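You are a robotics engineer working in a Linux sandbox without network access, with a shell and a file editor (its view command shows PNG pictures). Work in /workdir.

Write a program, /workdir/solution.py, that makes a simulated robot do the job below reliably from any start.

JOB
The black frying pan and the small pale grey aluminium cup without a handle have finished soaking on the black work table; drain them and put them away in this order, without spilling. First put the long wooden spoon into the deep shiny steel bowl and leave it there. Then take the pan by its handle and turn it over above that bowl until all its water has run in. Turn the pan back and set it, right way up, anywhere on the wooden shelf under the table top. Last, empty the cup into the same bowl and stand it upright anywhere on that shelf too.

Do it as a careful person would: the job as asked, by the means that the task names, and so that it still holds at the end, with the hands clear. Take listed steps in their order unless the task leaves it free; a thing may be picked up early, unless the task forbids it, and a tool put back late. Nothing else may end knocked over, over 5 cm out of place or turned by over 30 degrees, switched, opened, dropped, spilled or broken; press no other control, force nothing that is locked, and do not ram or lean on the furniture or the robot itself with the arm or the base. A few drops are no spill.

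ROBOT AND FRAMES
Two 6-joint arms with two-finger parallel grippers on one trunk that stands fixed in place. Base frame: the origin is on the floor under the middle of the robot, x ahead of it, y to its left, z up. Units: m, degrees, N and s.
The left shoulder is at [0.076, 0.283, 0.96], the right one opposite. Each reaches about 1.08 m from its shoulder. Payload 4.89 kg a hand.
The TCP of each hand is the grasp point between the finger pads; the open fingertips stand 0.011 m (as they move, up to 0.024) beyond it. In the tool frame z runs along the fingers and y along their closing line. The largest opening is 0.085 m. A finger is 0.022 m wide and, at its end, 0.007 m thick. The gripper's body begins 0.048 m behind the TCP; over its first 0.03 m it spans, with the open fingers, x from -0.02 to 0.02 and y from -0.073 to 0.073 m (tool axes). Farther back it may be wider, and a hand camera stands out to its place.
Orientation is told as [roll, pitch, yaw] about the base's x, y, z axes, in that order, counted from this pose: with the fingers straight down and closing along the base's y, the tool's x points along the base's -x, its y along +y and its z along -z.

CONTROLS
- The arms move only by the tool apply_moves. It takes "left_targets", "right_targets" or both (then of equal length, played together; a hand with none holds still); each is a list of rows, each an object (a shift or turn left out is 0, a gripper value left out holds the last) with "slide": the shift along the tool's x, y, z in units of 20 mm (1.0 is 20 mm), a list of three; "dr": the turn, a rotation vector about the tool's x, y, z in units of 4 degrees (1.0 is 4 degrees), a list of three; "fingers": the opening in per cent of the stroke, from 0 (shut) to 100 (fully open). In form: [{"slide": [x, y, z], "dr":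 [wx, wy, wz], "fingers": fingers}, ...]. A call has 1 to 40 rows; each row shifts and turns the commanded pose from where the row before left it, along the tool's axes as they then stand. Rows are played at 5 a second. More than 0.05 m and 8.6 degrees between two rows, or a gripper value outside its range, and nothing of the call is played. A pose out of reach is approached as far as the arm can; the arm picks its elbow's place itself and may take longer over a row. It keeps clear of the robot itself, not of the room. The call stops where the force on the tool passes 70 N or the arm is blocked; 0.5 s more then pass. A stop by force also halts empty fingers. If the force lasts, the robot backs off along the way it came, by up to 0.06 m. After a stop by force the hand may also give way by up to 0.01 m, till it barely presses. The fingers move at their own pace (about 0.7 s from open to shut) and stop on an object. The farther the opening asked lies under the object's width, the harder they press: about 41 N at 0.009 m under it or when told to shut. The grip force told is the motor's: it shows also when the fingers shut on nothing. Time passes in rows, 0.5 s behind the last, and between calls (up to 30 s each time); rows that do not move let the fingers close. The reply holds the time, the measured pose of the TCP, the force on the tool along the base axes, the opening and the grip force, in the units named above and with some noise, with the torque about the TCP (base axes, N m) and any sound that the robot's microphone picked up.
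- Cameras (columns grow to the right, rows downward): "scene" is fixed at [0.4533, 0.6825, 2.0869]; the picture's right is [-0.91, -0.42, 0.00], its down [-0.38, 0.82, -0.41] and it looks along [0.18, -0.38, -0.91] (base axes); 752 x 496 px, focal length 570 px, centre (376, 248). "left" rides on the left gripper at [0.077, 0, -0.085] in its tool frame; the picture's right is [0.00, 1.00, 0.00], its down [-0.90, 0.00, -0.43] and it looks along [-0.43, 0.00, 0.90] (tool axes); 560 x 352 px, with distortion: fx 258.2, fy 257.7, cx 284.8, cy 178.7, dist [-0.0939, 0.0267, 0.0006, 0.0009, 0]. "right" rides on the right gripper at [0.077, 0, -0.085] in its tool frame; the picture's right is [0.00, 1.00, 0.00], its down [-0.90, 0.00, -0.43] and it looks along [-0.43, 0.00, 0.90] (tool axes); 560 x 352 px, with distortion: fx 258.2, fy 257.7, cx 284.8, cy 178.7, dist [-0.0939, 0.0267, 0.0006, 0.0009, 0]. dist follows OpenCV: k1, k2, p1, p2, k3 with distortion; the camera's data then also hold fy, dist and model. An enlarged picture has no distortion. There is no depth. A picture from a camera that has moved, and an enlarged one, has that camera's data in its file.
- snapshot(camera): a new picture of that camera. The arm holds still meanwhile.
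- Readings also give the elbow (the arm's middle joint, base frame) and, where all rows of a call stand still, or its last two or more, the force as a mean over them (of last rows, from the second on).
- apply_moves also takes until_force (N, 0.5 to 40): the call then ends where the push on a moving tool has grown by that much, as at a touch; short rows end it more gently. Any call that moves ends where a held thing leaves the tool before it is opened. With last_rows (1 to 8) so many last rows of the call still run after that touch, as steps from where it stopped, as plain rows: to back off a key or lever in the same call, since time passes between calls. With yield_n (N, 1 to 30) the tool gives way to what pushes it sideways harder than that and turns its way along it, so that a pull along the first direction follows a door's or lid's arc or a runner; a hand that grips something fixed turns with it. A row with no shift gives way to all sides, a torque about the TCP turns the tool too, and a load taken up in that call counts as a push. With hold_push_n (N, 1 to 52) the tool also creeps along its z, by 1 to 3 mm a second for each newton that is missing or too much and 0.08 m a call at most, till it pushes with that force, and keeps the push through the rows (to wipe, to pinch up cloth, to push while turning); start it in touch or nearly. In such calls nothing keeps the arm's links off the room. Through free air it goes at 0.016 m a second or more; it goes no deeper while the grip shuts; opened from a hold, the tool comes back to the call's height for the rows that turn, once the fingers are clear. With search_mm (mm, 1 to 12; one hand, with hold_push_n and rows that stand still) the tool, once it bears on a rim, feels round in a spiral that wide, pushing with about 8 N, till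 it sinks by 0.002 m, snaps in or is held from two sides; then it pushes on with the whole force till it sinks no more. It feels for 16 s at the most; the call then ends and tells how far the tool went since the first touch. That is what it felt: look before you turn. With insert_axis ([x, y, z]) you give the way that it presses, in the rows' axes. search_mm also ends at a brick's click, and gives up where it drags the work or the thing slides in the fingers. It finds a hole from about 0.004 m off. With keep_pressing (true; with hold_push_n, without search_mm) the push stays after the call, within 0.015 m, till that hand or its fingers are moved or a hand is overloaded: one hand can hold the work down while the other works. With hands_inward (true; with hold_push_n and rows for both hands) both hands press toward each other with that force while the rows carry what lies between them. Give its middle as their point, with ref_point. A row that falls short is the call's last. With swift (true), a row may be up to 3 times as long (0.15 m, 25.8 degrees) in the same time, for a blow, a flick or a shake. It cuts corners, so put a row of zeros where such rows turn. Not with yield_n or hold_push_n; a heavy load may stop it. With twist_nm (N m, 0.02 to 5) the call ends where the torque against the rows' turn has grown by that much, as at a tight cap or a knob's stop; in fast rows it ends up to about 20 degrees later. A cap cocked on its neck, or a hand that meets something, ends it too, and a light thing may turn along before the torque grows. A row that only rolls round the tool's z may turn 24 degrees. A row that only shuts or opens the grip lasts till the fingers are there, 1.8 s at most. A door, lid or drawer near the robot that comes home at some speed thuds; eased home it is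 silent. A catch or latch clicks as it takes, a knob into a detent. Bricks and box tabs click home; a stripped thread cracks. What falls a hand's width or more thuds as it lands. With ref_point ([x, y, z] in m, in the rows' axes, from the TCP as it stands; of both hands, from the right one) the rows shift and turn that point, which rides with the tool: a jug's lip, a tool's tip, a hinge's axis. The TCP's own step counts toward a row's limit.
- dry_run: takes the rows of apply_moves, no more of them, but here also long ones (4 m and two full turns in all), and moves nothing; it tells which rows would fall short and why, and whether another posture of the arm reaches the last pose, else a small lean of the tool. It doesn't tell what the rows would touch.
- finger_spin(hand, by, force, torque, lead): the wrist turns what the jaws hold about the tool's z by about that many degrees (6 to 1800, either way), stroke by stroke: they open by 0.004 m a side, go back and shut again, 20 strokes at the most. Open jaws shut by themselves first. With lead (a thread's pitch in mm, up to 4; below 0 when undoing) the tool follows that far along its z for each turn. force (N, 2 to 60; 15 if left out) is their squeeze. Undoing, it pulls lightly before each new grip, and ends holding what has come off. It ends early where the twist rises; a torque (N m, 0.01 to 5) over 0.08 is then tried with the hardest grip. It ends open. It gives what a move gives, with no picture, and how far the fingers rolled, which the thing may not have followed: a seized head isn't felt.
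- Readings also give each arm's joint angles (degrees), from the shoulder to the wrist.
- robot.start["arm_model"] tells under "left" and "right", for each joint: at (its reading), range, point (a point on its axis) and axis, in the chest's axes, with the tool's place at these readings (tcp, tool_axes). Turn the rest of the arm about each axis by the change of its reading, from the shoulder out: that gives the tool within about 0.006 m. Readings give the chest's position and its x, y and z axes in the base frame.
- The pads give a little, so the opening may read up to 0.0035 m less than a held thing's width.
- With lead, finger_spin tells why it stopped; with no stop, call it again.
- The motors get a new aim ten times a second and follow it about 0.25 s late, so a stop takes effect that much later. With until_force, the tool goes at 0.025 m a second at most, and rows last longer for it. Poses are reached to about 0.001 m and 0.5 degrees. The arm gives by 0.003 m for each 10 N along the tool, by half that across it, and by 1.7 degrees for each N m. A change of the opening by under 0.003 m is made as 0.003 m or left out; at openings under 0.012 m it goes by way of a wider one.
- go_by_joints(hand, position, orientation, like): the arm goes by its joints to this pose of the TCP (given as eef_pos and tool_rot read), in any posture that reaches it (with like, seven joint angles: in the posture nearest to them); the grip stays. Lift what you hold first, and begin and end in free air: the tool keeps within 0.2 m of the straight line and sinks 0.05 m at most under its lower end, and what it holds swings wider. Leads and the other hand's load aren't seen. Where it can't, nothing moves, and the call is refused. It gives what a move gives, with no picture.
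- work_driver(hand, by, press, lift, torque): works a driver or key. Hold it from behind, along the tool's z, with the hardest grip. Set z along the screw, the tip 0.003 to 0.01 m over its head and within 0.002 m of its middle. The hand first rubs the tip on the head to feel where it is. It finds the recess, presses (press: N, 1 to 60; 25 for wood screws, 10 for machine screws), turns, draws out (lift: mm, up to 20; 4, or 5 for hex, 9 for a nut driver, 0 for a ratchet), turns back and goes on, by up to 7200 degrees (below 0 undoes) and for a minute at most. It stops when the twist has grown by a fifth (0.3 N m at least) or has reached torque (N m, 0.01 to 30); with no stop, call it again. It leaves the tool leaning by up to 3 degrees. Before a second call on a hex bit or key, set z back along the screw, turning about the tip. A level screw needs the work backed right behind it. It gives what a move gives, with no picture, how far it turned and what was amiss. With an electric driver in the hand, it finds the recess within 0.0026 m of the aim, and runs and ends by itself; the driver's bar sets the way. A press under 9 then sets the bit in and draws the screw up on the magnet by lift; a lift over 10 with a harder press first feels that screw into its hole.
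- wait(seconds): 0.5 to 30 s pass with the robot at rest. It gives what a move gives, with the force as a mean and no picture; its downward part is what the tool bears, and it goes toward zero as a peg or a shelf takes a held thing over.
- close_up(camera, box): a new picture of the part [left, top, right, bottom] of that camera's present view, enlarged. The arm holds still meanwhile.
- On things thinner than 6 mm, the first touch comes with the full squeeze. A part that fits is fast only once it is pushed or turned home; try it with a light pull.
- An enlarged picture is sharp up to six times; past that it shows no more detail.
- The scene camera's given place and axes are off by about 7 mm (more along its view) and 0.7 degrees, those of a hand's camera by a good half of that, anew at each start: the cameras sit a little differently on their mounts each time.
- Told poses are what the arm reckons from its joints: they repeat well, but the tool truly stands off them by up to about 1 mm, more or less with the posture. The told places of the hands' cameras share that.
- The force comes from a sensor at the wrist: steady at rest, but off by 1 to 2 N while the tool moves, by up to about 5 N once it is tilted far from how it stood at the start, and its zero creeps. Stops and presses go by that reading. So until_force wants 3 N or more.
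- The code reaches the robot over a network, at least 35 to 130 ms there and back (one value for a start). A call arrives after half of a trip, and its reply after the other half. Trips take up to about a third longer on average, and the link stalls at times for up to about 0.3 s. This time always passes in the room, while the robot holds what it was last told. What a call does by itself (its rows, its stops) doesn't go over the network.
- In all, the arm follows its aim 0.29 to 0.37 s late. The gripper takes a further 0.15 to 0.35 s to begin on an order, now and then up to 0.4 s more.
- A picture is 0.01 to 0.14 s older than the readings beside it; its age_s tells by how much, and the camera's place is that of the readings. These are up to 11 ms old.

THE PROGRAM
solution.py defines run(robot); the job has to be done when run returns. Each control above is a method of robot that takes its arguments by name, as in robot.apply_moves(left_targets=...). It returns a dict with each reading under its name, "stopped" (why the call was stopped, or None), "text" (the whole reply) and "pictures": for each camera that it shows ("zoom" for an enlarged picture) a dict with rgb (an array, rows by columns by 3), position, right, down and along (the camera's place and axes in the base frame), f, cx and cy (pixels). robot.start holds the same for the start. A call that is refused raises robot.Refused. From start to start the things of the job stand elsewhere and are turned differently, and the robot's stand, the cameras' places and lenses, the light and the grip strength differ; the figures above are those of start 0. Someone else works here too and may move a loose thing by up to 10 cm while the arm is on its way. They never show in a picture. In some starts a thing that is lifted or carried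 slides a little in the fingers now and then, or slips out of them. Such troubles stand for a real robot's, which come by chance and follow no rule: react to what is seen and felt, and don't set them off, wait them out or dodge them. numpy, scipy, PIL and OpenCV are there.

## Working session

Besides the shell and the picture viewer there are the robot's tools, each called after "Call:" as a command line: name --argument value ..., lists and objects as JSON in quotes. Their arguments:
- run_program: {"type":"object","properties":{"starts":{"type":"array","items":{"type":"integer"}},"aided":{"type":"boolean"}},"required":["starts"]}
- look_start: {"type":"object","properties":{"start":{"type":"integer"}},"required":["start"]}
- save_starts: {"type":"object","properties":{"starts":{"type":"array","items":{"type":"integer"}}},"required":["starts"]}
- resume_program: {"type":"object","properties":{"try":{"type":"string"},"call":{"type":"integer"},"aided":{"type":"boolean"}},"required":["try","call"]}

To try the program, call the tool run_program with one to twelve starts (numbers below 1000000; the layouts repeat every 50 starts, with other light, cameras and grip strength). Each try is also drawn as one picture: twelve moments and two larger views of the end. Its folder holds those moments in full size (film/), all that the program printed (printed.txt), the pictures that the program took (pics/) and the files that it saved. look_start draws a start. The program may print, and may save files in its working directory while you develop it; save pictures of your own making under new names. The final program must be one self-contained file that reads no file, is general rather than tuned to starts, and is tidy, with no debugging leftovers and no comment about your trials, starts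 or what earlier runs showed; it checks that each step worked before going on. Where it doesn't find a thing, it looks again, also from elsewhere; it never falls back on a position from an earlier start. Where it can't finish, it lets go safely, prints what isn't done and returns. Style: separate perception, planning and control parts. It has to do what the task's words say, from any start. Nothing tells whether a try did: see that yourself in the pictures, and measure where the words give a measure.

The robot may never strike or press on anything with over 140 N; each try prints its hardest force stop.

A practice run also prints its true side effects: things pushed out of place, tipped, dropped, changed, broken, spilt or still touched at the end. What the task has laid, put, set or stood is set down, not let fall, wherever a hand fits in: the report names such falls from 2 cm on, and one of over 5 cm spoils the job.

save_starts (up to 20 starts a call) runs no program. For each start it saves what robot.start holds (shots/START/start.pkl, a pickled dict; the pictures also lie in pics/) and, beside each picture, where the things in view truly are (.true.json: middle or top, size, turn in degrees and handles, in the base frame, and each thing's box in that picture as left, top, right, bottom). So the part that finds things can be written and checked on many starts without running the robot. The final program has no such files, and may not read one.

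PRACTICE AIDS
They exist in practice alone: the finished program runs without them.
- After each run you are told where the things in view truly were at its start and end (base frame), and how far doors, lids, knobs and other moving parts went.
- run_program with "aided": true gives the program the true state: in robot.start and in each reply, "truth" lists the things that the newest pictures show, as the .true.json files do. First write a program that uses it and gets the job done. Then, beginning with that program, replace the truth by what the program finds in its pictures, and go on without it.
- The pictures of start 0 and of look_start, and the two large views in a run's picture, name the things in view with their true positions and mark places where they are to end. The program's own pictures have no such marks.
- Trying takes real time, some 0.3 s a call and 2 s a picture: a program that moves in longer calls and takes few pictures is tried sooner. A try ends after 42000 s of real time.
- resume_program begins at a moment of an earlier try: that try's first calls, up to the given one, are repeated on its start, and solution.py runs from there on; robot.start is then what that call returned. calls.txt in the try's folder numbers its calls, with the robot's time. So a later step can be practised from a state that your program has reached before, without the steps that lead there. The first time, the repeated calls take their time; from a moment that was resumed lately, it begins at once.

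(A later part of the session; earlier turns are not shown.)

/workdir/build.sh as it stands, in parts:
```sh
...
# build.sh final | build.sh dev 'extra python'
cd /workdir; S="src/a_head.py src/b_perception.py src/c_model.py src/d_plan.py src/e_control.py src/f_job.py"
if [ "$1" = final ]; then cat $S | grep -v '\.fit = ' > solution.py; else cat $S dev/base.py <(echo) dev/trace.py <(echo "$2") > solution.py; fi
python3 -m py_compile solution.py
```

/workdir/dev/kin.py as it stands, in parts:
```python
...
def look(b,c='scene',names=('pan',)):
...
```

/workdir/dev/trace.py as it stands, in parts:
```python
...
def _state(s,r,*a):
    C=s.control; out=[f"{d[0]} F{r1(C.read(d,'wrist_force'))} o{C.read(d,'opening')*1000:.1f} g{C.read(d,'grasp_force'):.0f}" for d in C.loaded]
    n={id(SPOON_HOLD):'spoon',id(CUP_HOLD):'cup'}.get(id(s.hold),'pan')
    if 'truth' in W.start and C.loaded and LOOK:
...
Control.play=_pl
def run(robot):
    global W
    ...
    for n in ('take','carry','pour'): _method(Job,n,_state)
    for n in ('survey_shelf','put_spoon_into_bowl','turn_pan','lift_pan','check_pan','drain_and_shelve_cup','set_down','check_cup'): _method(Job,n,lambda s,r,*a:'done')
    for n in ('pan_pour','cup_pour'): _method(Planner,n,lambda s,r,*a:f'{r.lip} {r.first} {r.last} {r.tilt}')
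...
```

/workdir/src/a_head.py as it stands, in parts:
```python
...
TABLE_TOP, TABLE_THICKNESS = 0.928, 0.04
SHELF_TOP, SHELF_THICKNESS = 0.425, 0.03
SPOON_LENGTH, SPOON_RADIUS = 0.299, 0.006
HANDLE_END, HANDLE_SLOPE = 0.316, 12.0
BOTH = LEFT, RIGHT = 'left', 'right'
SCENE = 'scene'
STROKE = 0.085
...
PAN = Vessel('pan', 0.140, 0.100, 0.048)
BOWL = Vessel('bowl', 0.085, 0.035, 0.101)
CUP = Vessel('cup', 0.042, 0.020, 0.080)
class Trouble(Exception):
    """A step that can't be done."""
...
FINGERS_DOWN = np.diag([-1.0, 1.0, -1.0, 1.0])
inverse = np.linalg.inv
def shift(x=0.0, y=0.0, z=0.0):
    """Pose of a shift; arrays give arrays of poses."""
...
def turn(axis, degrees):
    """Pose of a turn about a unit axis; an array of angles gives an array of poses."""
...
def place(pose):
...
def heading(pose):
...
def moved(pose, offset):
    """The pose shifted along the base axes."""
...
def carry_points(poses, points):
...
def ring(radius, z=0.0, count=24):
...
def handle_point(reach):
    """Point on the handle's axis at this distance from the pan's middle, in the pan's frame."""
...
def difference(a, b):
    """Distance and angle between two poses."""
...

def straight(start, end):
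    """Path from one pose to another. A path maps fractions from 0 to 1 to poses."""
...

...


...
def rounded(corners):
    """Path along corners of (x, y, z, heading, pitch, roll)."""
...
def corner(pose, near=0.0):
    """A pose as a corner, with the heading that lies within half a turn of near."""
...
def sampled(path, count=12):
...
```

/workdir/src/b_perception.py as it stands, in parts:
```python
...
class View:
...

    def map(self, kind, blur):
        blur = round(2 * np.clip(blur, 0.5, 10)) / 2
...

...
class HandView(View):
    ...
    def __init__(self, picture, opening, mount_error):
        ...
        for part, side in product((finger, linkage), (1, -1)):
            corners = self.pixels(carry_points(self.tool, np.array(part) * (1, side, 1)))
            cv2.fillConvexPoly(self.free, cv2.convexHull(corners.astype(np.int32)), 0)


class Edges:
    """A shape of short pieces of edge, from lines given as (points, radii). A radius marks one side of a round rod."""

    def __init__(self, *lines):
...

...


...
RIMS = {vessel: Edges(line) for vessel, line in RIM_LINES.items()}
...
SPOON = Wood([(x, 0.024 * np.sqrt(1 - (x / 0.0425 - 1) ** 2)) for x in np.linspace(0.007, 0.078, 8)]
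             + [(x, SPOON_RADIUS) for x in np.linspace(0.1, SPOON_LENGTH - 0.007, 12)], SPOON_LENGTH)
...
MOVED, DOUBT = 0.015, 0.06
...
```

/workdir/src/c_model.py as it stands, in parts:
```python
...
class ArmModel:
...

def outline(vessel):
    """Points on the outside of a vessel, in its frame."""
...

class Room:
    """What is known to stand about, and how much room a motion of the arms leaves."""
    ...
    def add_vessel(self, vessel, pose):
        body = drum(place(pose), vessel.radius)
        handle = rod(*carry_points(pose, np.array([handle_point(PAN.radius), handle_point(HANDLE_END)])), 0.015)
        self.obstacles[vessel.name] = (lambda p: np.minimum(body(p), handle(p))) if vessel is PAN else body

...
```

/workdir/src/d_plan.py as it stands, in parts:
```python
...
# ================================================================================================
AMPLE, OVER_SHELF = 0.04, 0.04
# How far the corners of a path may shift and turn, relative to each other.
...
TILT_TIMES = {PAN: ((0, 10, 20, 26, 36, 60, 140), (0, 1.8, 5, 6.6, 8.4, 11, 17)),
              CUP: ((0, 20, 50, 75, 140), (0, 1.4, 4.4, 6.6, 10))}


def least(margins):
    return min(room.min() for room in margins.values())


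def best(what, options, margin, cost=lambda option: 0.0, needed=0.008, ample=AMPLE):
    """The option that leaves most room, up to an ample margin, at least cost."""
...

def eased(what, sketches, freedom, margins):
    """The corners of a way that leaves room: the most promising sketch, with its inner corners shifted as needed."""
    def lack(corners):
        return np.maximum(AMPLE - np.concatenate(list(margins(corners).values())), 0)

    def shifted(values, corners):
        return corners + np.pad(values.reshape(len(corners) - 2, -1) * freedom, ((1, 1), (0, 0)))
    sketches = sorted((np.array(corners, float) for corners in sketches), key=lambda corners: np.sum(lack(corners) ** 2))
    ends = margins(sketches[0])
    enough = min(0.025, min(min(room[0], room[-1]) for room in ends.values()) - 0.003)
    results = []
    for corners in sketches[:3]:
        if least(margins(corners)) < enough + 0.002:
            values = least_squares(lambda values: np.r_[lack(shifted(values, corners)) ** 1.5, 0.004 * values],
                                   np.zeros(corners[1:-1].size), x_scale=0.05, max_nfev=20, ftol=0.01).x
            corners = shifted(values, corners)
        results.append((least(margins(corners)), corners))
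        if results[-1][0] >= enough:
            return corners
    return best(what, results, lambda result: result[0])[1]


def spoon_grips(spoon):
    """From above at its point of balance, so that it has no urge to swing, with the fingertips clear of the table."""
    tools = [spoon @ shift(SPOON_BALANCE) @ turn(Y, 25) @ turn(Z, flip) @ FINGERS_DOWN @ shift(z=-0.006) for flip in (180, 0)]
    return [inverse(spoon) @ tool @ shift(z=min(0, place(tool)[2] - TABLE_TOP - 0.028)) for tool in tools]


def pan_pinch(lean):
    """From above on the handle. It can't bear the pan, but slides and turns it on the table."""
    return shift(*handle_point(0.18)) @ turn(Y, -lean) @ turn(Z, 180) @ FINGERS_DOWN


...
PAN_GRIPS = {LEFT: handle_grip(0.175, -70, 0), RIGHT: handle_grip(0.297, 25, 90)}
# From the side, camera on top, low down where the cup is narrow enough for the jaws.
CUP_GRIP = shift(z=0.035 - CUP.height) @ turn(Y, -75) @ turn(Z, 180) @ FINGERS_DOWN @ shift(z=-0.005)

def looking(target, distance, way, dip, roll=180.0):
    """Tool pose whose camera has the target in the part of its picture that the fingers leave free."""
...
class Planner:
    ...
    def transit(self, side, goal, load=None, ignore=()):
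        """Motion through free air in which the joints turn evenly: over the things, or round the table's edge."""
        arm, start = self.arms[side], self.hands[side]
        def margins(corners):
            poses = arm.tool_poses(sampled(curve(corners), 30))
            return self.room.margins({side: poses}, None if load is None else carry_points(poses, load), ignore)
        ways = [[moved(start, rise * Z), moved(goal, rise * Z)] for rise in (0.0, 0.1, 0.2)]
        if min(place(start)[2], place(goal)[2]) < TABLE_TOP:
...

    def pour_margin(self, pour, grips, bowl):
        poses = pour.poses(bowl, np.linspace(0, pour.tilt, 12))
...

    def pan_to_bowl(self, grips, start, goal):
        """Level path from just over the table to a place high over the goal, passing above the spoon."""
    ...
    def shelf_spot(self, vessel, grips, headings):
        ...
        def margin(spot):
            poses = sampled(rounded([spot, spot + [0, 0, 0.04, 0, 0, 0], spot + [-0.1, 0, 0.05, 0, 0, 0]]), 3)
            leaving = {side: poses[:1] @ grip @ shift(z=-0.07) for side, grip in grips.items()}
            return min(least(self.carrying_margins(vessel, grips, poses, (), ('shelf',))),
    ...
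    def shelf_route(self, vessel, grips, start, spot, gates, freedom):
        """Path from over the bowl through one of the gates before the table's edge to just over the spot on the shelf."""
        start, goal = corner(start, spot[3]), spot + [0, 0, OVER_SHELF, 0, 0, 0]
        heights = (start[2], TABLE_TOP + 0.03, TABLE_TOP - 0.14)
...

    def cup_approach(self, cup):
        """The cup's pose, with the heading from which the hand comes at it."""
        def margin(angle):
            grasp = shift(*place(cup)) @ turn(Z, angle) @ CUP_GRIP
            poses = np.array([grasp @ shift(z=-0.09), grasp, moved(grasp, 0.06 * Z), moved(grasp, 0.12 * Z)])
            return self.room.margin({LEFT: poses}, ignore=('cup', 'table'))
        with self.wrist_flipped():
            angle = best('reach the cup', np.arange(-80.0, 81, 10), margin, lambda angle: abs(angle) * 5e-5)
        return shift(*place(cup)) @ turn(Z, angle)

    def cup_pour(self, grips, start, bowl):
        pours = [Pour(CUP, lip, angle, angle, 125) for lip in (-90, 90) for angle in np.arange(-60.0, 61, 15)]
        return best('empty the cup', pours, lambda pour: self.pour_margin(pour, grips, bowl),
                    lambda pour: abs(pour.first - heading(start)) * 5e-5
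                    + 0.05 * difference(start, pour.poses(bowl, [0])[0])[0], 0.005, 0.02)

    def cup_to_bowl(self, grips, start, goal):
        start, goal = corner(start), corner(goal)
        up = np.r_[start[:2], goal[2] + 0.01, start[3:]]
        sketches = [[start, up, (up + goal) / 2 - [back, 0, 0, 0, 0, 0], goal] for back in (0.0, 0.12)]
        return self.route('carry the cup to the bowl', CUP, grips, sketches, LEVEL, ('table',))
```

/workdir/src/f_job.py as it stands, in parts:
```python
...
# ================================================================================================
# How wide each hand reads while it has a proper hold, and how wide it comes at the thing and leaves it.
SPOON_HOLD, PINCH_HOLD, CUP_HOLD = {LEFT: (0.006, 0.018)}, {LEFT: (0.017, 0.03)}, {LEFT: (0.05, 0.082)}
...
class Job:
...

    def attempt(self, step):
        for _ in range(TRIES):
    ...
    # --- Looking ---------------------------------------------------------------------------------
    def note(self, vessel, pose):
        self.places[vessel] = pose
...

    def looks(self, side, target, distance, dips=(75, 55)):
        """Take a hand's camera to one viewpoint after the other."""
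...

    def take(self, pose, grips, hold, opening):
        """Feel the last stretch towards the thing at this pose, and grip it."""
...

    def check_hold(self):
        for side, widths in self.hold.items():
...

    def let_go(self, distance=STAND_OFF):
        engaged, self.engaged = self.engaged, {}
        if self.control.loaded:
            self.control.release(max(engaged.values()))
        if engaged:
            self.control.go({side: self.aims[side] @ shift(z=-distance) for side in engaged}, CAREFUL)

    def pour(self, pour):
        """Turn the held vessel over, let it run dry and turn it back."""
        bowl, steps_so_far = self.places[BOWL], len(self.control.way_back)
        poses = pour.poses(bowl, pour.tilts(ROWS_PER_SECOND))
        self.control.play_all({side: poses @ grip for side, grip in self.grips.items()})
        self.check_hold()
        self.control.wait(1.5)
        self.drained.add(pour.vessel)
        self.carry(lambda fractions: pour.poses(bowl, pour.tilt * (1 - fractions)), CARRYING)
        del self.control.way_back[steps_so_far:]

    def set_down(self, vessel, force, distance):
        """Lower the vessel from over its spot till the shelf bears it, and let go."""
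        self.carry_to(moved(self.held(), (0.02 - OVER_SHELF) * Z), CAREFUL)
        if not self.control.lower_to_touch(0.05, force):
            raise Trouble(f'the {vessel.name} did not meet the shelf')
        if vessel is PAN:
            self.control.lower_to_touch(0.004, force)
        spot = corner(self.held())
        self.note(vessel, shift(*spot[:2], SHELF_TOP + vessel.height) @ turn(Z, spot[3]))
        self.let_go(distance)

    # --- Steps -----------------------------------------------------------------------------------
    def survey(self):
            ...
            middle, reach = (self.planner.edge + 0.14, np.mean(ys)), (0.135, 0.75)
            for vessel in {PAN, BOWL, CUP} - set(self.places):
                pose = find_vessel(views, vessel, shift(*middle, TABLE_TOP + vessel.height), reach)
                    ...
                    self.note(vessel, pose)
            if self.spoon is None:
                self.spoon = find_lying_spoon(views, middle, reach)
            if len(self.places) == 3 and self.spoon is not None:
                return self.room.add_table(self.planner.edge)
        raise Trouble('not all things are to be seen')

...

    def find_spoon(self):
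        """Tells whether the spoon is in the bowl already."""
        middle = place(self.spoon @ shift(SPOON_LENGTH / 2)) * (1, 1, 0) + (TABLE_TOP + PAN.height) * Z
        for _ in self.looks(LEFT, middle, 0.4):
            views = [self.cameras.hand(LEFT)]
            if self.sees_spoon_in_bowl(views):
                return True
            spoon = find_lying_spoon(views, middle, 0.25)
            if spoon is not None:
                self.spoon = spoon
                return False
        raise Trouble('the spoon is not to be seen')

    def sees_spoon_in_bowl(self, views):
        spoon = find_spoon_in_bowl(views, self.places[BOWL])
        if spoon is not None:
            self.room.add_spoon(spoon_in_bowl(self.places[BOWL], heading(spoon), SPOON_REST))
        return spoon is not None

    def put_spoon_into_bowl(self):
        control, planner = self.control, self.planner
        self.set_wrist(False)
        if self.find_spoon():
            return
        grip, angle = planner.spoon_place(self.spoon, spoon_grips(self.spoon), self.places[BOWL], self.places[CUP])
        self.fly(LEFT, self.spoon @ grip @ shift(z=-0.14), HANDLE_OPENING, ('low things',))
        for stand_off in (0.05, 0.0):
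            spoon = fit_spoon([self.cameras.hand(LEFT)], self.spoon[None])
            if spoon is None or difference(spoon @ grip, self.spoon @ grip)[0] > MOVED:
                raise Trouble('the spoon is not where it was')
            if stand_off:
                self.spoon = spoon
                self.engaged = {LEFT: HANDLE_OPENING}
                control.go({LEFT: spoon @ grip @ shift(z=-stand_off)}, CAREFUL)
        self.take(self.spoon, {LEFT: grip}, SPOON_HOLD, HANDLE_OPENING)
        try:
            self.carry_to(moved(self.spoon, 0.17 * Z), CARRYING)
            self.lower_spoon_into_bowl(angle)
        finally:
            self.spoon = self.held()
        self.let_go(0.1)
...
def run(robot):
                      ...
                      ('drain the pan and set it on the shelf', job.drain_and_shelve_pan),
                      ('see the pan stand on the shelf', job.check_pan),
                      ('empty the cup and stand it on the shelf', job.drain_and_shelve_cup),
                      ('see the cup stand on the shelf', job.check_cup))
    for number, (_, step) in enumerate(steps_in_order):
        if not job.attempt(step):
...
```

```bash
cd /workdir; python3 - <<'E'
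def edit(p,*pairs):
    s=open(p).read()
    for a,b in pairs:
        if isinstance(a,tuple):
            i=s.index(a[0]); j=s.index(a[1],i) if a[1] else len(s); s=s[:i]+b+s[j:]
        else:
            assert s.count(a)==1,(p,a,s.count(a)); s=s.replace(a,b)
    open(p,'w').write(s)
open('dev/ed.py','w').write('''def edit(p,*pairs):
    s=open(p).read()
    for a,b in pairs:
        if isinstance(a,tuple):
            i=s.index(a[0]); j=s.index(a[1],i) if a[1] else len(s); s=s[:i]+b+s[j:]
        else:
            assert s.count(a)==1,(p,a,s.count(a)); s=s.replace(a,b)
    open(p,'w').write(s)
''')
edit('src/a_head.py',
("def straight(start, end):",'''def displacement(vessel, a, b):
    """How far a vessel lies from one pose to the other, at its middle or at its handle."""
    points = np.array([(0, 0, 0), handle_point(0.2) * (vessel is PAN)])
    return np.linalg.norm(carry_points(a, points) - carry_points(b, points), axis=1).max()


def standing(vessel, pose):
    """The vessel upright on the table or the shelf, whichever lies under this pose."""
    x, y, z = place(pose)
    return shift(x, y, vessel.height + (TABLE_TOP if z > TABLE_TOP else SHELF_TOP)) @ turn(Z, heading(pose))


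def straight(start, end):'''))
edit('src/b_perception.py',
("    def map(self, kind, blur):",'''    def hide(self, points):
        """Leave out the part of the picture that a body with these corners covers."""
        pixels = self.pixels(points)
        if np.all(pixels != -1):
            cv2.fillConvexPoly(self.free, cv2.convexHull(pixels.astype(np.int32)), 0)

    def map(self, kind, blur):'''),
(("            corners = self.pixels(carry_points(self.tool","\n\nclass Edges"),"            self.hide(carry_points(self.tool, np.array(part) * (1, side, 1)))\n"))
edit('src/d_plan.py',
(("def eased(","def spoon_grips"),'''def eased(what, sketches, freedom, margins):
    """The corners of a way that leaves room: the most promising sketch, with its inner corners shifted as needed."""
    def rooms(corners):
        """A row for each kind of margin. A tight start doesn't count against the way out of it."""
        rows = np.array(list(margins(corners).values()))
        return rows + np.maximum(0.012 - rows[:, :1], 0) * np.maximum(np.linspace(1, -3, rows.shape[1]), 0)

    def lack(corners):
        return np.maximum(AMPLE - rooms(corners), 0).ravel()

    def roomy(corners, wanted):
        """Whether the way leaves this much, as far as its ends allow."""
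        rows = rooms(corners)
        fractions = np.linspace(0, 1, rows.shape[1])
        ends = np.minimum(rows[:, :1] + 0.06 * fractions, rows[:, -1:] + 0.06 * fractions[::-1])
        return rows.min() > NEEDED and np.all(rows > np.minimum(wanted, np.minimum(ends, rows[:, [0, -1]].max(1)[:, None]) - 0.003))

    def shifted(values, corners):
        return corners + np.pad(values.reshape(len(corners) - 2, -1) * freedom, ((1, 1), (0, 0)))
    results = []
    for corners in sorted(np.array(sketches, float), key=lambda corners: np.sum(lack(corners) ** 2))[:3]:
        if not roomy(corners, 0.032):
            values = least_squares(lambda values: np.r_[lack(shifted(values, corners)) ** 1.5, 0.004 * values],
                                   np.zeros(corners[1:-1].size), x_scale=0.05, max_nfev=20, ftol=0.01).x
            corners = shifted(values, corners)
        if roomy(corners, 0.022):
            return corners
        results.append(corners)
    return best(what, results, lambda corners: rooms(corners).min(), lambda corners: np.sum(lack(corners) ** 2))


'''),
("AMPLE, OVER_SHELF = 0.04, 0.04","NEEDED, AMPLE, OVER_SPOT = 0.008, 0.04, 0.04"),
("needed=0.008,","needed=NEEDED,"),
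("spot + [0, 0, OVER_SHELF, 0, 0, 0]","spot + [0, 0, OVER_SPOT, 0, 0, 0]"),
("CUP: ((0, 20, 50, 75, 140), (0, 1.4, 4.4, 6.6, 10))","CUP: ((0, 20, 50, 85, 140), (0, 1.4, 3.4, 5.6, 8.2))"),
('''def least(margins):
    return min(room.min() for room in margins.values())
''','''def least(margins, only=None):
    return min(room.min() for parts, room in margins.items() if only is None or only in parts)
'''),
(("# From the side, camera on top","def looking"),'''# From the side, camera on top, where the cup's wall is steep and still narrow enough for the jaws.
CUP_GRIP = shift(z=0.045 - CUP.height) @ turn(Y, -75) @ turn(Z, 180) @ FINGERS_DOWN @ shift(z=-0.005)


def cup_pinch(angle, flip):
    """From above on the cup's wall."""
    return turn(Z, angle) @ shift(CUP.radius - 0.002) @ turn(Y, 7) @ turn(Z, 90 + flip) @ FINGERS_DOWN @ shift(z=0.004)


'''),
('''            return self.room.margins({side: poses}, None if load is None else carry_points(poses, load), ignore)
''','''            rooms = self.room.margins({side: poses}, None if load is None else carry_points(poses, load), ignore)
            return {**rooms, BOTH: 0.4 * rooms[BOTH] + 0.004}
'''),
('"""Motion through free air in which the joints turn evenly: over the things, or round the table\'s edge."""',
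 '"""Motion in which the joints turn evenly: over the things or round the table\'s edge, and well clear of the other arm."""'),
(("    def pour_margin(","    def pan_to_bowl"),'''    def pour_margins(self, pour, grips, bowl):
        poses = pour.poses(bowl, np.linspace(0, pour.tilt, 12))
        if pour.vessel is PAN:
            poses = np.concatenate([[moved(poses[0], OVER_SPOON * Z)], poses])
        with self.wrist_flipped():
            return self.carrying_margins(pour.vessel, grips, poses, ('pan',), ('bowl',))

    def pan_pour(self, grips, bowl):
        """The lip lies between the pan's nose and its side; the nearer the nose, the less the grips bear."""
        options = [Pour(PAN, *values) for values in product((46, 53, 60), (232, 240, 248), (280, 290, 300), (132, 120, 105))]
        return best('turn the pan over', options, lambda pour: least(self.pour_margins(pour, grips, bowl)),
                    lambda pour: pour.lip * 6e-4 - pour.tilt * 4e-4 + (pour.last - pour.first) * 5e-5, 0.012, 0.02)

    def spoon_place(self, spoon, grips, places):
        """One of the grips, and the way that the spoon is to lean in the bowl: out of the pan's way and not over the cup."""
        bowl, free = places[BOWL], {}
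        pour, (pinch, slide) = self.pan_pour(PAN_GRIPS, bowl), self.pan_slide(places)
        for angle in np.arange(-30.0, 151, 15):
            self.room.add_spoon(spoon_in_bowl(bowl, angle, SPOON_REST))
            rooms = self.pour_margins(pour, PAN_GRIPS, bowl), self.sliding_margins(pinch, slide), self.lifting_margins(slide([1])[0])
            free[angle] = min(*(least(margins, 'spoon') for margins in rooms),
                              0.01 + self.room.obstacles['spoon'](place(places[CUP]) + 0.1 * Z) / 4)
        del self.room.obstacles['spoon']

        def margin(option):
            ends = np.array([spoon, spoon_in_bowl(bowl, option[1], SPOON_LEAN)]) @ grips[option[0]]
            return min(self.room.margin({LEFT: ends}, ignore=('pan', 'bowl', 'table', 'low things')), free[option[1]])
        number, angle = best('lean the spoon in the bowl', product(range(len(grips)), free), margin,
                             lambda option: abs(option[1] - 45) * 1e-4 + option[0] * 2e-3)
        return grips[number], angle

    def lifting_margins(self, pan):
        """Room for both hands to come at the handle of a pan that stands here, and to raise it."""
        poses = shift(z=np.array([0, 0.05, 0.1, 0.15])) @ pan
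        moves = {side: np.concatenate([[pan @ grip @ shift(z=-STAND_OFF)], poses @ grip]) for side, grip in PAN_GRIPS.items()}
        with self.wrist_flipped():
            return self.room.margins(moves, carry_points(np.concatenate([[pan], poses]), outline(PAN)), ('pan',), ('table',))

    def sliding_margins(self, pinch, path):
        return self.carrying_margins(PAN, {LEFT: pinch}, sampled(path, 20), ('low things',), ('table', 'tall things'))

    def pan_slide(self, places):
        """Grip and path to slide the pan clear of the bowl and the cup and turn its handle out over the table's edge."""
        start = corner(places[PAN], -70)
        x, clear = self.edge + PAN.foot_radius - 0.01, max(place(places[vessel])[1] + vessel.radius for vessel in (BOWL, CUP))

        def at(y, angle):
            return np.array([x, y, start[2], angle, 0, 0])

        def goal_margin(goal):
            margins = self.lifting_margins(rounded([goal, goal])([0])[0])
            return min(least(margins), least(margins, 'load') - 0.02)
        goals = [at(clear + PAN.radius + gap, angle) for gap in np.arange(0.03, 0.35, 0.04) for angle in range(-145, -109, 5)]
        turning = max(start[1], clear + HANDLE_END + 0.04) if start[3] > -110 else start[1]
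        goal = best('turn the pan', goals, goal_margin, lambda goal: abs(goal[1] - turning) * 0.03)
        way = turning - start[1]
        path = rounded([start, at(start[1] + 0.1 * way, start[3]), at(start[1] + 0.5 * way, start[3] - 12),
                        at(turning, min(start[3] - 45, -45)), at(turning, -110), goal] if start[3] > -90 else [start, goal])
        lean = best('slide the pan', (11, 20, 30, 0), lambda lean: least(self.sliding_margins(pan_pinch(lean), path)),
                    lambda lean: abs(lean - 11) * 1e-3)
        return pan_pinch(lean), path

'''),
("poses[:1] @ grip @ shift(z=-0.07)","poses[:1] @ grip @ shift(z=-STAND_OFF)"),
("NEEDED, AMPLE, OVER_SPOT = 0.008, 0.04, 0.04","NEEDED, AMPLE = 0.008, 0.04\nSTAND_OFF, OVER_SPOT = 0.07, 0.04"),
(("    def cup_approach(",None),'''    def cup_approach(self, cup):
        """The heading from which the hand has most room to come at the cup, and that room."""
        def margin(angle):
            grasp = shift(*place(cup)) @ turn(Z, angle) @ CUP_GRIP
            poses = np.array([moved(grasp @ shift(z=-0.11), 0.06 * Z), grasp @ shift(z=-0.06), grasp, moved(grasp, 0.1 * Z)])
            return min(AMPLE, self.room.margin({LEFT: poses}, ignore=('cup', 'table')))
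        with self.wrist_flipped():
            angle = max(np.arange(-80.0, 81, 10), key=lambda angle: margin(angle) - abs(angle) * 5e-5)
            return angle, margin(angle)

    def cup_fetch(self, cup, bowl):
        """Pinch for a cup that the hand can't come at from the side, and a place near the table's edge where it can."""
        def spot_margin(spot):
            return min(self.cup_approach(spot)[1], self.room.distance(carry_points(spot, outline(CUP)), ('table', 'cup')) - 0.03)

        def pinch_margin(pinch):
            poses = np.array([moved(pose, rise * Z) for pose in (cup, spot) for rise in (0, 0.12)]) @ pinch
            return self.room.margin({LEFT: poses}, ignore=('cup', 'low things'))
        spots = [shift(self.edge + 0.1, place(bowl)[1] + aside, place(cup)[2]) @ turn(Z, heading(cup))
                 for aside in (-0.2, -0.26, 0.2, 0.26, 0.32)]
        spot = best('stand the cup in the open', spots, spot_margin, lambda spot: 0.02 * difference(cup, spot)[0])
        return best('pinch the cup', [cup_pinch(*option) for option in product(range(0, 360, 30), (0, 180))], pinch_margin), spot

    def cup_pour(self, grips, start, bowl):
        pours = [Pour(CUP, lip, angle, angle, 125) for lip in (-90, 90) for angle in np.arange(-60.0, 61, 15)]
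        return best('empty the cup', pours, lambda pour: least(self.pour_margins(pour, grips, bowl)),
                    lambda pour: abs(pour.first - heading(start)) * 5e-5
                    + 0.05 * difference(start, pour.poses(bowl, [0])[0])[0], 0.005, 0.02)

    def cup_route(self, grips, start, goal):
        """Level path over the things on the table."""
        start, goal, height = corner(start), corner(goal, heading(start)), TABLE_TOP + BOWL.height + CUP.height + 0.03
        up, over = (np.r_[end[:2], height, end[3:]] for end in (start, goal))
        sketches = [[start, up, (up + over) / 2 - [back, 0, 0, 0, 0, 0], over, goal] for back in (0.0, 0.12)]
        return self.route('carry the cup', CUP, grips, sketches, LEVEL, ('table',))


'''))
edit('src/f_job.py',
(("# How wide each hand","    def attempt"),'''# The range of openings that each hand reads while it has a proper hold.
SPOON_HOLD, CUP_HOLD, WALL_HOLD = {LEFT: (0.006, 0.018)}, {LEFT: (0.05, 0.083)}, {LEFT: (-0.005, 0.01)}
PINCH_HOLD, PAN_HOLD = {LEFT: (0.017, 0.03)}, {RIGHT: (0.02, 0.036), LEFT: (0.013, 0.026)}
# How wide the jaws come at a thing and leave it.
WALL_OPENING, HANDLE_OPENING, PINCH_OPENING = 0.03, 0.046, 0.055
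TRIES = 4


class Job:
    """The steps of the job. A step that meets trouble lets go, and is begun again with a new look."""

    def __init__(self, robot):
        self.robot, self.control = robot, Control(robot)
        self.cameras = Cameras(robot, self.control)
        self.planner = Planner(robot.start, self.control.aims)
        self.room, self.aims = self.planner.room, self.control.aims
        self.places, self.load, self.hold, self.grips, self.engaged = {}, None, {}, {}, {}

'''),
(("    def note(self","    def looks("),'''    def note(self, thing, pose):
        self.places[thing] = pose
        if thing is not SPOON:
            self.room.add_vessel(thing, pose)

    def on_table(self, vessel):
        return place(self.places[vessel])[2] > TABLE_TOP

    def sees(self, vessel, *cameras):
        """Whether one of these cameras shows the vessel. A distant look only corrects its place where it has moved."""
        known = self.places[vessel]
        for view in filter(None, (self.cameras.view(camera, place(known)) for camera in cameras)):
            if self.load in (PAN, CUP):
                view.hide(carry_points(self.held(), body(self.load)))
            pose = find_vessel([view], vessel, known)
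            if pose is not None:
                if np.linalg.norm(view.eye - place(pose)) < 0.45 or displacement(vessel, known, pose) > MOVED:
                    self.note(vessel, pose)
                return True
        return False

    def has_moved(self, vessel, *cameras):
        known = self.places[vessel]
        return self.sees(vessel, *cameras) and displacement(vessel, known, self.places[vessel]) > MOVED

    def confirm(self, vessel, camera):
        known = self.places[vessel]
        if not self.sees(vessel, camera) or displacement(vessel, known, self.places[vessel]) > MOVED:
            raise Trouble(f'the {vessel.name} is not where it was')

'''),
(("    def take(self","    def check_hold"),'''    def take(self, thing, pose, grips, hold, opening):
        """Feel the last stretch towards the thing at this pose, and grip it."""
        self.engaged = {side: opening for side in grips}
        if self.control.feel_towards({side: pose @ grip for side, grip in grips.items()}, 6):
            raise Trouble('a hand met something on its way')
        if hold is PAN_HOLD:
            self.control.set_opening(BOTH, 0.034)
        self.load, self.hold, self.grips = thing, hold, dict(grips)
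        self.control.grip(tuple(hold))
        self.check_hold()

'''),
(("    def let_go(","    # --- Steps"),'''    def let_go(self, distance=STAND_OFF):
        """Open, keep in mind where the thing was left or lost, and back off."""
        engaged, load, self.engaged, self.load = self.engaged, self.load, {}, None
        if load is not None:
            self.note(load, self.held() if load is SPOON else standing(load, self.held()))
            self.control.release(max(engaged.values()))
        if engaged:
            self.control.go({side: self.aims[side] @ shift(z=-distance) for side in engaged}, CAREFUL)

    def pour(self, pour):
        """Turn the held vessel over, let it run dry and turn it back."""
        bowl, steps_so_far = self.places[BOWL], len(self.control.way_back)
        poses = pour.poses(bowl, pour.tilts(ROWS_PER_SECOND))
        self.control.play_all({side: poses @ grip for side, grip in self.grips.items()})
        self.check_hold()
        self.control.wait(1.5)
        self.carry(lambda fractions: pour.poses(bowl, pour.tilt * (1 - fractions)), CARRYING)
        del self.control.way_back[steps_so_far:]

    def set_down(self, distance):
        """Lower the vessel from over its spot till it is borne, and let go."""
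        self.carry_to(moved(standing(self.load, self.held()), 0.02 * Z), CAREFUL)
        if not self.control.lower_to_touch(0.05, 5 if self.load is PAN else 3):
            raise Trouble(f'the {self.load.name} found nothing to stand on')
        if self.load is PAN:
            self.control.lower_to_touch(0.004, 5)
        self.let_go(distance)

'''),
('''            if self.spoon is None:
                self.spoon = find_lying_spoon(views, middle, reach)
            if len(self.places) == 3 and self.spoon is not None:
                return self.room.add_table(self.planner.edge)
''','''            if len(self.places) == 4:
                return self.room.add_table(self.planner.edge)
'''),
(("            for vessel in {PAN, BOWL, CUP} - set","            if len(self.places) == 4"),'''            for thing in {PAN, BOWL, CUP, SPOON} - set(self.places):
                pose = (find_lying_spoon(views, middle, reach) if thing is SPOON
                        else find_vessel(views, thing, shift(*middle, TABLE_TOP + thing.height), reach))
                if pose is not None:
                    self.note(thing, pose)
'''),
(("    def find_spoon(self)","def run(robot)"),'''    def find_spoon(self):
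        """The views that show the spoon lying about; none where it is in the bowl."""
        middle = place(self.places[SPOON] @ shift(SPOON_LENGTH / 2)) * (1, 1, 0) + (TABLE_TOP + PAN.height) * Z
        for _ in self.looks(LEFT, middle, 0.4):
            views = [self.cameras.hand(LEFT)]
            if self.sees_spoon_in_bowl(views):
                return []
            spoon = find_lying_spoon(views, middle, 0.25)
            if spoon is not None:
                self.note(SPOON, spoon)
                return views
        raise Trouble('the spoon is not to be seen')

    def sees_spoon_in_bowl(self, views):
        spoon = find_spoon_in_bowl(views, self.places[BOWL])
        if spoon is not None:
            self.room.add_spoon(spoon_in_bowl(self.places[BOWL], heading(spoon), SPOON_REST))
        return spoon is not None

    def put_spoon_into_bowl(self):
        self.set_wrist(False)
        self.sees(BOWL, RIGHT, SCENE)
        views = self.find_spoon()
        if views:
            self.lower_spoon_into_bowl(self.pick_spoon(views))
            self.let_go(0.1)
            if not self.sees_spoon_in_bowl([self.cameras.hand(LEFT)]) and self.find_spoon():
                raise Trouble('the spoon is not in the bowl')

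    def pick_spoon(self, views):
        """Come down on the spoon, looking again on the way, and lift it. Tells which way it is to lean in the bowl."""
        spoon = self.places[SPOON]
        grip, angle = self.planner.spoon_place(spoon, spoon_grips(spoon), self.places)
        self.fly(LEFT, spoon @ grip @ shift(z=-0.14), HANDLE_OPENING, ('low things',))
        for stand_off in (0.05, None):
            views.append(self.cameras.hand(LEFT))
            seen = fit_spoon(views[-1:], spoon[None])
            if seen is None or difference(seen @ grip, spoon @ grip)[0] > 2 * MOVED:
                raise Trouble('the spoon is not where it was')
            agreed = fit_spoon(views, seen[None])
            spoon = seen if agreed is None else agreed
            if stand_off:
                self.engaged = {LEFT: HANDLE_OPENING}
                self.control.go({LEFT: spoon @ grip @ shift(z=-stand_off)}, CAREFUL)
        self.take(SPOON, spoon, {LEFT: grip}, SPOON_HOLD, HANDLE_OPENING)
        self.carry_to(moved(spoon, 0.17 * Z), CARRYING)
        return angle

    def lower_spoon_into_bowl(self, angle):
        for _ in range(TRIES):
            goal = spoon_in_bowl(self.places[BOWL], angle, SPOON_LEAN)
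            load = carry_points(inverse(self.grips[LEFT]), np.outer(np.linspace(0, SPOON_LENGTH, 8), X))
            self.control.follow(self.planner.transit(LEFT, moved(goal, 0.14 * Z) @ self.grips[LEFT], load), CARRYING)
            self.check_hold()
            views = [self.cameras.hand(side) for side in BOTH]
            self.grips[LEFT] = grip_now(views, SPOON, self.aims[LEFT], self.grips[LEFT])
            if not self.has_moved(BOWL, RIGHT, SCENE):
                self.carry_to(moved(goal, 0.02 * Z), CAREFUL)
                self.control.lower_to_touch(0.035, 3)
                if not self.has_moved(BOWL, RIGHT, SCENE):
                    return self.check_hold()
                self.carry_to(moved(goal, 0.14 * Z), CAREFUL)
            _, angle = self.planner.spoon_place(self.held(), [self.grips[LEFT]], self.places)
        raise Trouble('the bowl does not stay in its place')

    def turn_pan(self):
        """Slide the pan round on the table till both hands have room at its handle."""
        self.set_wrist(False)
        self.watch_bowl()
        for _ in range(TRIES):
            self.find(PAN, LEFT)
            for vessel in (BOWL, CUP):
                self.sees(vessel, RIGHT, SCENE)
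            if least(self.planner.lifting_margins(self.places[PAN])) > 0.006:
                return
            grip, _ = self.planner.pan_slide(self.places)
            self.fly(LEFT, self.places[PAN] @ grip @ shift(z=-0.15), PINCH_OPENING, ('low things',))
            self.confirm(PAN, LEFT)
            self.control.go({LEFT: self.places[PAN] @ grip @ shift(z=-0.05)}, CAREFUL)
            self.take(PAN, self.places[PAN], {LEFT: grip}, PINCH_HOLD, PINCH_OPENING)
            self.carry(self.planner.pan_slide(self.places)[1], SLIDING)
            self.let_go(0.1)
        raise Trouble('the pan does not come within reach of both hands')

    def lift_pan(self):
        """Grip the handle with both hands and raise the pan. Gives a function that makes up for the arms' give."""
        pan = self.places[PAN]
        self.set_wrist(True)
        for side, grip in PAN_GRIPS.items():
            self.fly(side, pan @ grip @ shift(z=-STAND_OFF), HANDLE_OPENING)
        if self.has_moved(PAN, SCENE):
            raise Trouble('the pan is not where it was')
        self.take(PAN, pan, PAN_GRIPS, PAN_HOLD, HANDLE_OPENING)
        gripped, unladen = {side: self.control.pose(side) for side in BOTH}, self.control.weight()

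        def level_up():
            now = pan_in_hands(pan, gripped, {side: self.control.pose(side) for side in BOTH})
            self.grips = {side: inverse(now) @ self.aims[side] for side in BOTH}
        pivot = shift(*handle_point(0.175))
        self.carry_to(moved(pan, 0.025 * Z) @ pivot @ turn(Y, 2.5) @ inverse(pivot), CREEPING)
        if self.control.weight() - unladen < 3:
            raise Trouble('the pan has not come up')
        level_up()
        self.carry_to(moved(pan, 0.035 * Z), CREEPING)
        return level_up

    def drain_pan(self, level_up):
        self.sees(BOWL, SCENE)
        for _ in range(TRIES):
            pour = self.planner.pan_pour(self.grips, self.places[BOWL])
            start = pour.poses(self.places[BOWL], [0])[0]
            self.carry(self.planner.pan_to_bowl(self.grips, self.held(), moved(start, OVER_SPOON * Z)), STEADY)
            if not self.has_moved(BOWL, SCENE, RIGHT):
                level_up()
                self.carry_to(start, STEADY)
                if not self.has_moved(BOWL, SCENE):
                    self.pour(pour)
                    level_up()
                    return self.carry_to(moved(start, 0.04 * Z), CAREFUL)
        raise Trouble('the bowl does not stay in its place')

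    def drain_and_shelve_pan(self):
        if self.on_table(PAN):
            self.turn_pan()
            self.drain_pan(self.lift_pan())
            self.carry(self.planner.pan_to_shelf(self.grips, self.held()), CARRYING)
            self.set_down(STAND_OFF)
        self.find(PAN, RIGHT, 0.5, (35, 45, 25))

    def fetch_cup(self):
        """Take the cup by its wall and stand it where the hand can come at it from the side."""
        self.set_wrist(False)
        self.find(CUP, LEFT)
        grip, spot = self.planner.cup_fetch(self.places[CUP], self.places[BOWL])
        self.fly(LEFT, self.places[CUP] @ grip @ shift(z=-0.11), WALL_OPENING, ('low things',))
        self.confirm(CUP, LEFT)
        self.control.go({LEFT: self.places[CUP] @ grip @ shift(z=-0.04)}, CAREFUL)
        self.take(CUP, self.places[CUP], {LEFT: grip}, WALL_HOLD, WALL_OPENING)
        self.carry(self.planner.cup_route(self.grips, self.held(), moved(spot, OVER_SPOT * Z)), STEADY)
        self.set_down(0.1)
        self.confirm(CUP, LEFT)

    def lift_cup(self):
        self.watch_bowl()
        if not self.sees(CUP, SCENE, RIGHT):
            self.find(CUP, RIGHT)
            self.watch_bowl()
        if self.planner.cup_approach(self.places[CUP])[1] < 0.012:
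            self.fetch_cup()
        self.set_wrist(True)
        facing = turn(Z, self.planner.cup_approach(self.places[CUP])[0])

        def cup():
            return shift(*place(self.places[CUP])) @ facing
        self.fly(LEFT, moved(cup() @ CUP_GRIP @ shift(z=-0.11), 0.06 * Z), STROKE)
        self.confirm(CUP, LEFT)
        self.engaged = {LEFT: STROKE}
        self.control.go({LEFT: cup() @ CUP_GRIP @ shift(z=-0.06)}, CAREFUL)
        self.confirm(CUP, LEFT)
        self.take(CUP, cup(), {LEFT: CUP_GRIP}, CUP_HOLD, STROKE)
        self.carry_to(moved(cup(), 0.03 * Z), STEADY)

    def look_at_cup_in_hand(self):
        self.grips[LEFT] = grip_now([self.cameras.hand(LEFT)], RIMS[CUP], self.aims[LEFT], self.grips[LEFT])

    def drain_cup(self):
        self.look_at_cup_in_hand()
        for _ in range(TRIES):
            pour = self.planner.cup_pour(self.grips, self.held(), self.places[BOWL])
            start = pour.poses(self.places[BOWL], [0])[0]
            self.carry(self.planner.cup_route(self.grips, self.held(), start), STEADY)
            self.look_at_cup_in_hand()
            if not self.has_moved(BOWL, RIGHT, SCENE):
                self.carry_to(start, STEADY)
                return self.pour(pour)
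        raise Trouble('the bowl does not stay in its place')

    def drain_and_shelve_cup(self):
        if self.on_table(CUP):
            self.lift_cup()
            self.drain_cup()
            self.carry(self.planner.cup_to_shelf(self.grips, self.held()), CARRYING)
            self.look_at_cup_in_hand()
            self.set_down(0.1)
        if not self.sees(CUP, LEFT):
            self.find(CUP, LEFT, 0.35, (30, 40))


'''),
('''                      ('see the pan stand on the shelf', job.check_pan),
''',''),
(''',
                      ('see the cup stand on the shelf', job.check_cup))''',')'))
edit('src/c_model.py',
(("def outline(vessel):","class Room"),'''def body(vessel):
    """Points on the outside of a vessel, in its frame."""
    middle = (vessel.radius + vessel.foot_radius) / 2
    return np.vstack([ring(vessel.radius), ring(middle + 0.005, -vessel.height / 2),
                      ring(vessel.foot_radius, -vessel.height), ring(vessel.foot_radius / 2, -vessel.height, 8)])


def outline(vessel):
    handle = [handle_point(reach) for reach in np.linspace(0.17, HANDLE_END, 5) if vessel is PAN]
    return np.vstack([body(vessel), *handle])


'''),
('''        body = drum(place(pose), vessel.radius)''','''        wall = drum(place(pose), vessel.radius)'''),
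("np.minimum(body(p), handle(p))) if vessel is PAN else body","np.minimum(wall(p), handle(p))) if vessel is PAN else wall"))
edit('dev/trace.py',
("n={id(SPOON_HOLD):'spoon',id(CUP_HOLD):'cup'}.get(id(s.hold),'pan')","n=getattr(s.load,'name','spoon')"),
("'lift_pan','check_pan','drain_and_shelve_cup','set_down','check_cup')","'lift_pan','drain_pan','drain_and_shelve_pan','fetch_cup','lift_cup','drain_cup','set_down')"))
E
./build.sh dev ""
```

```text
(no output)
```

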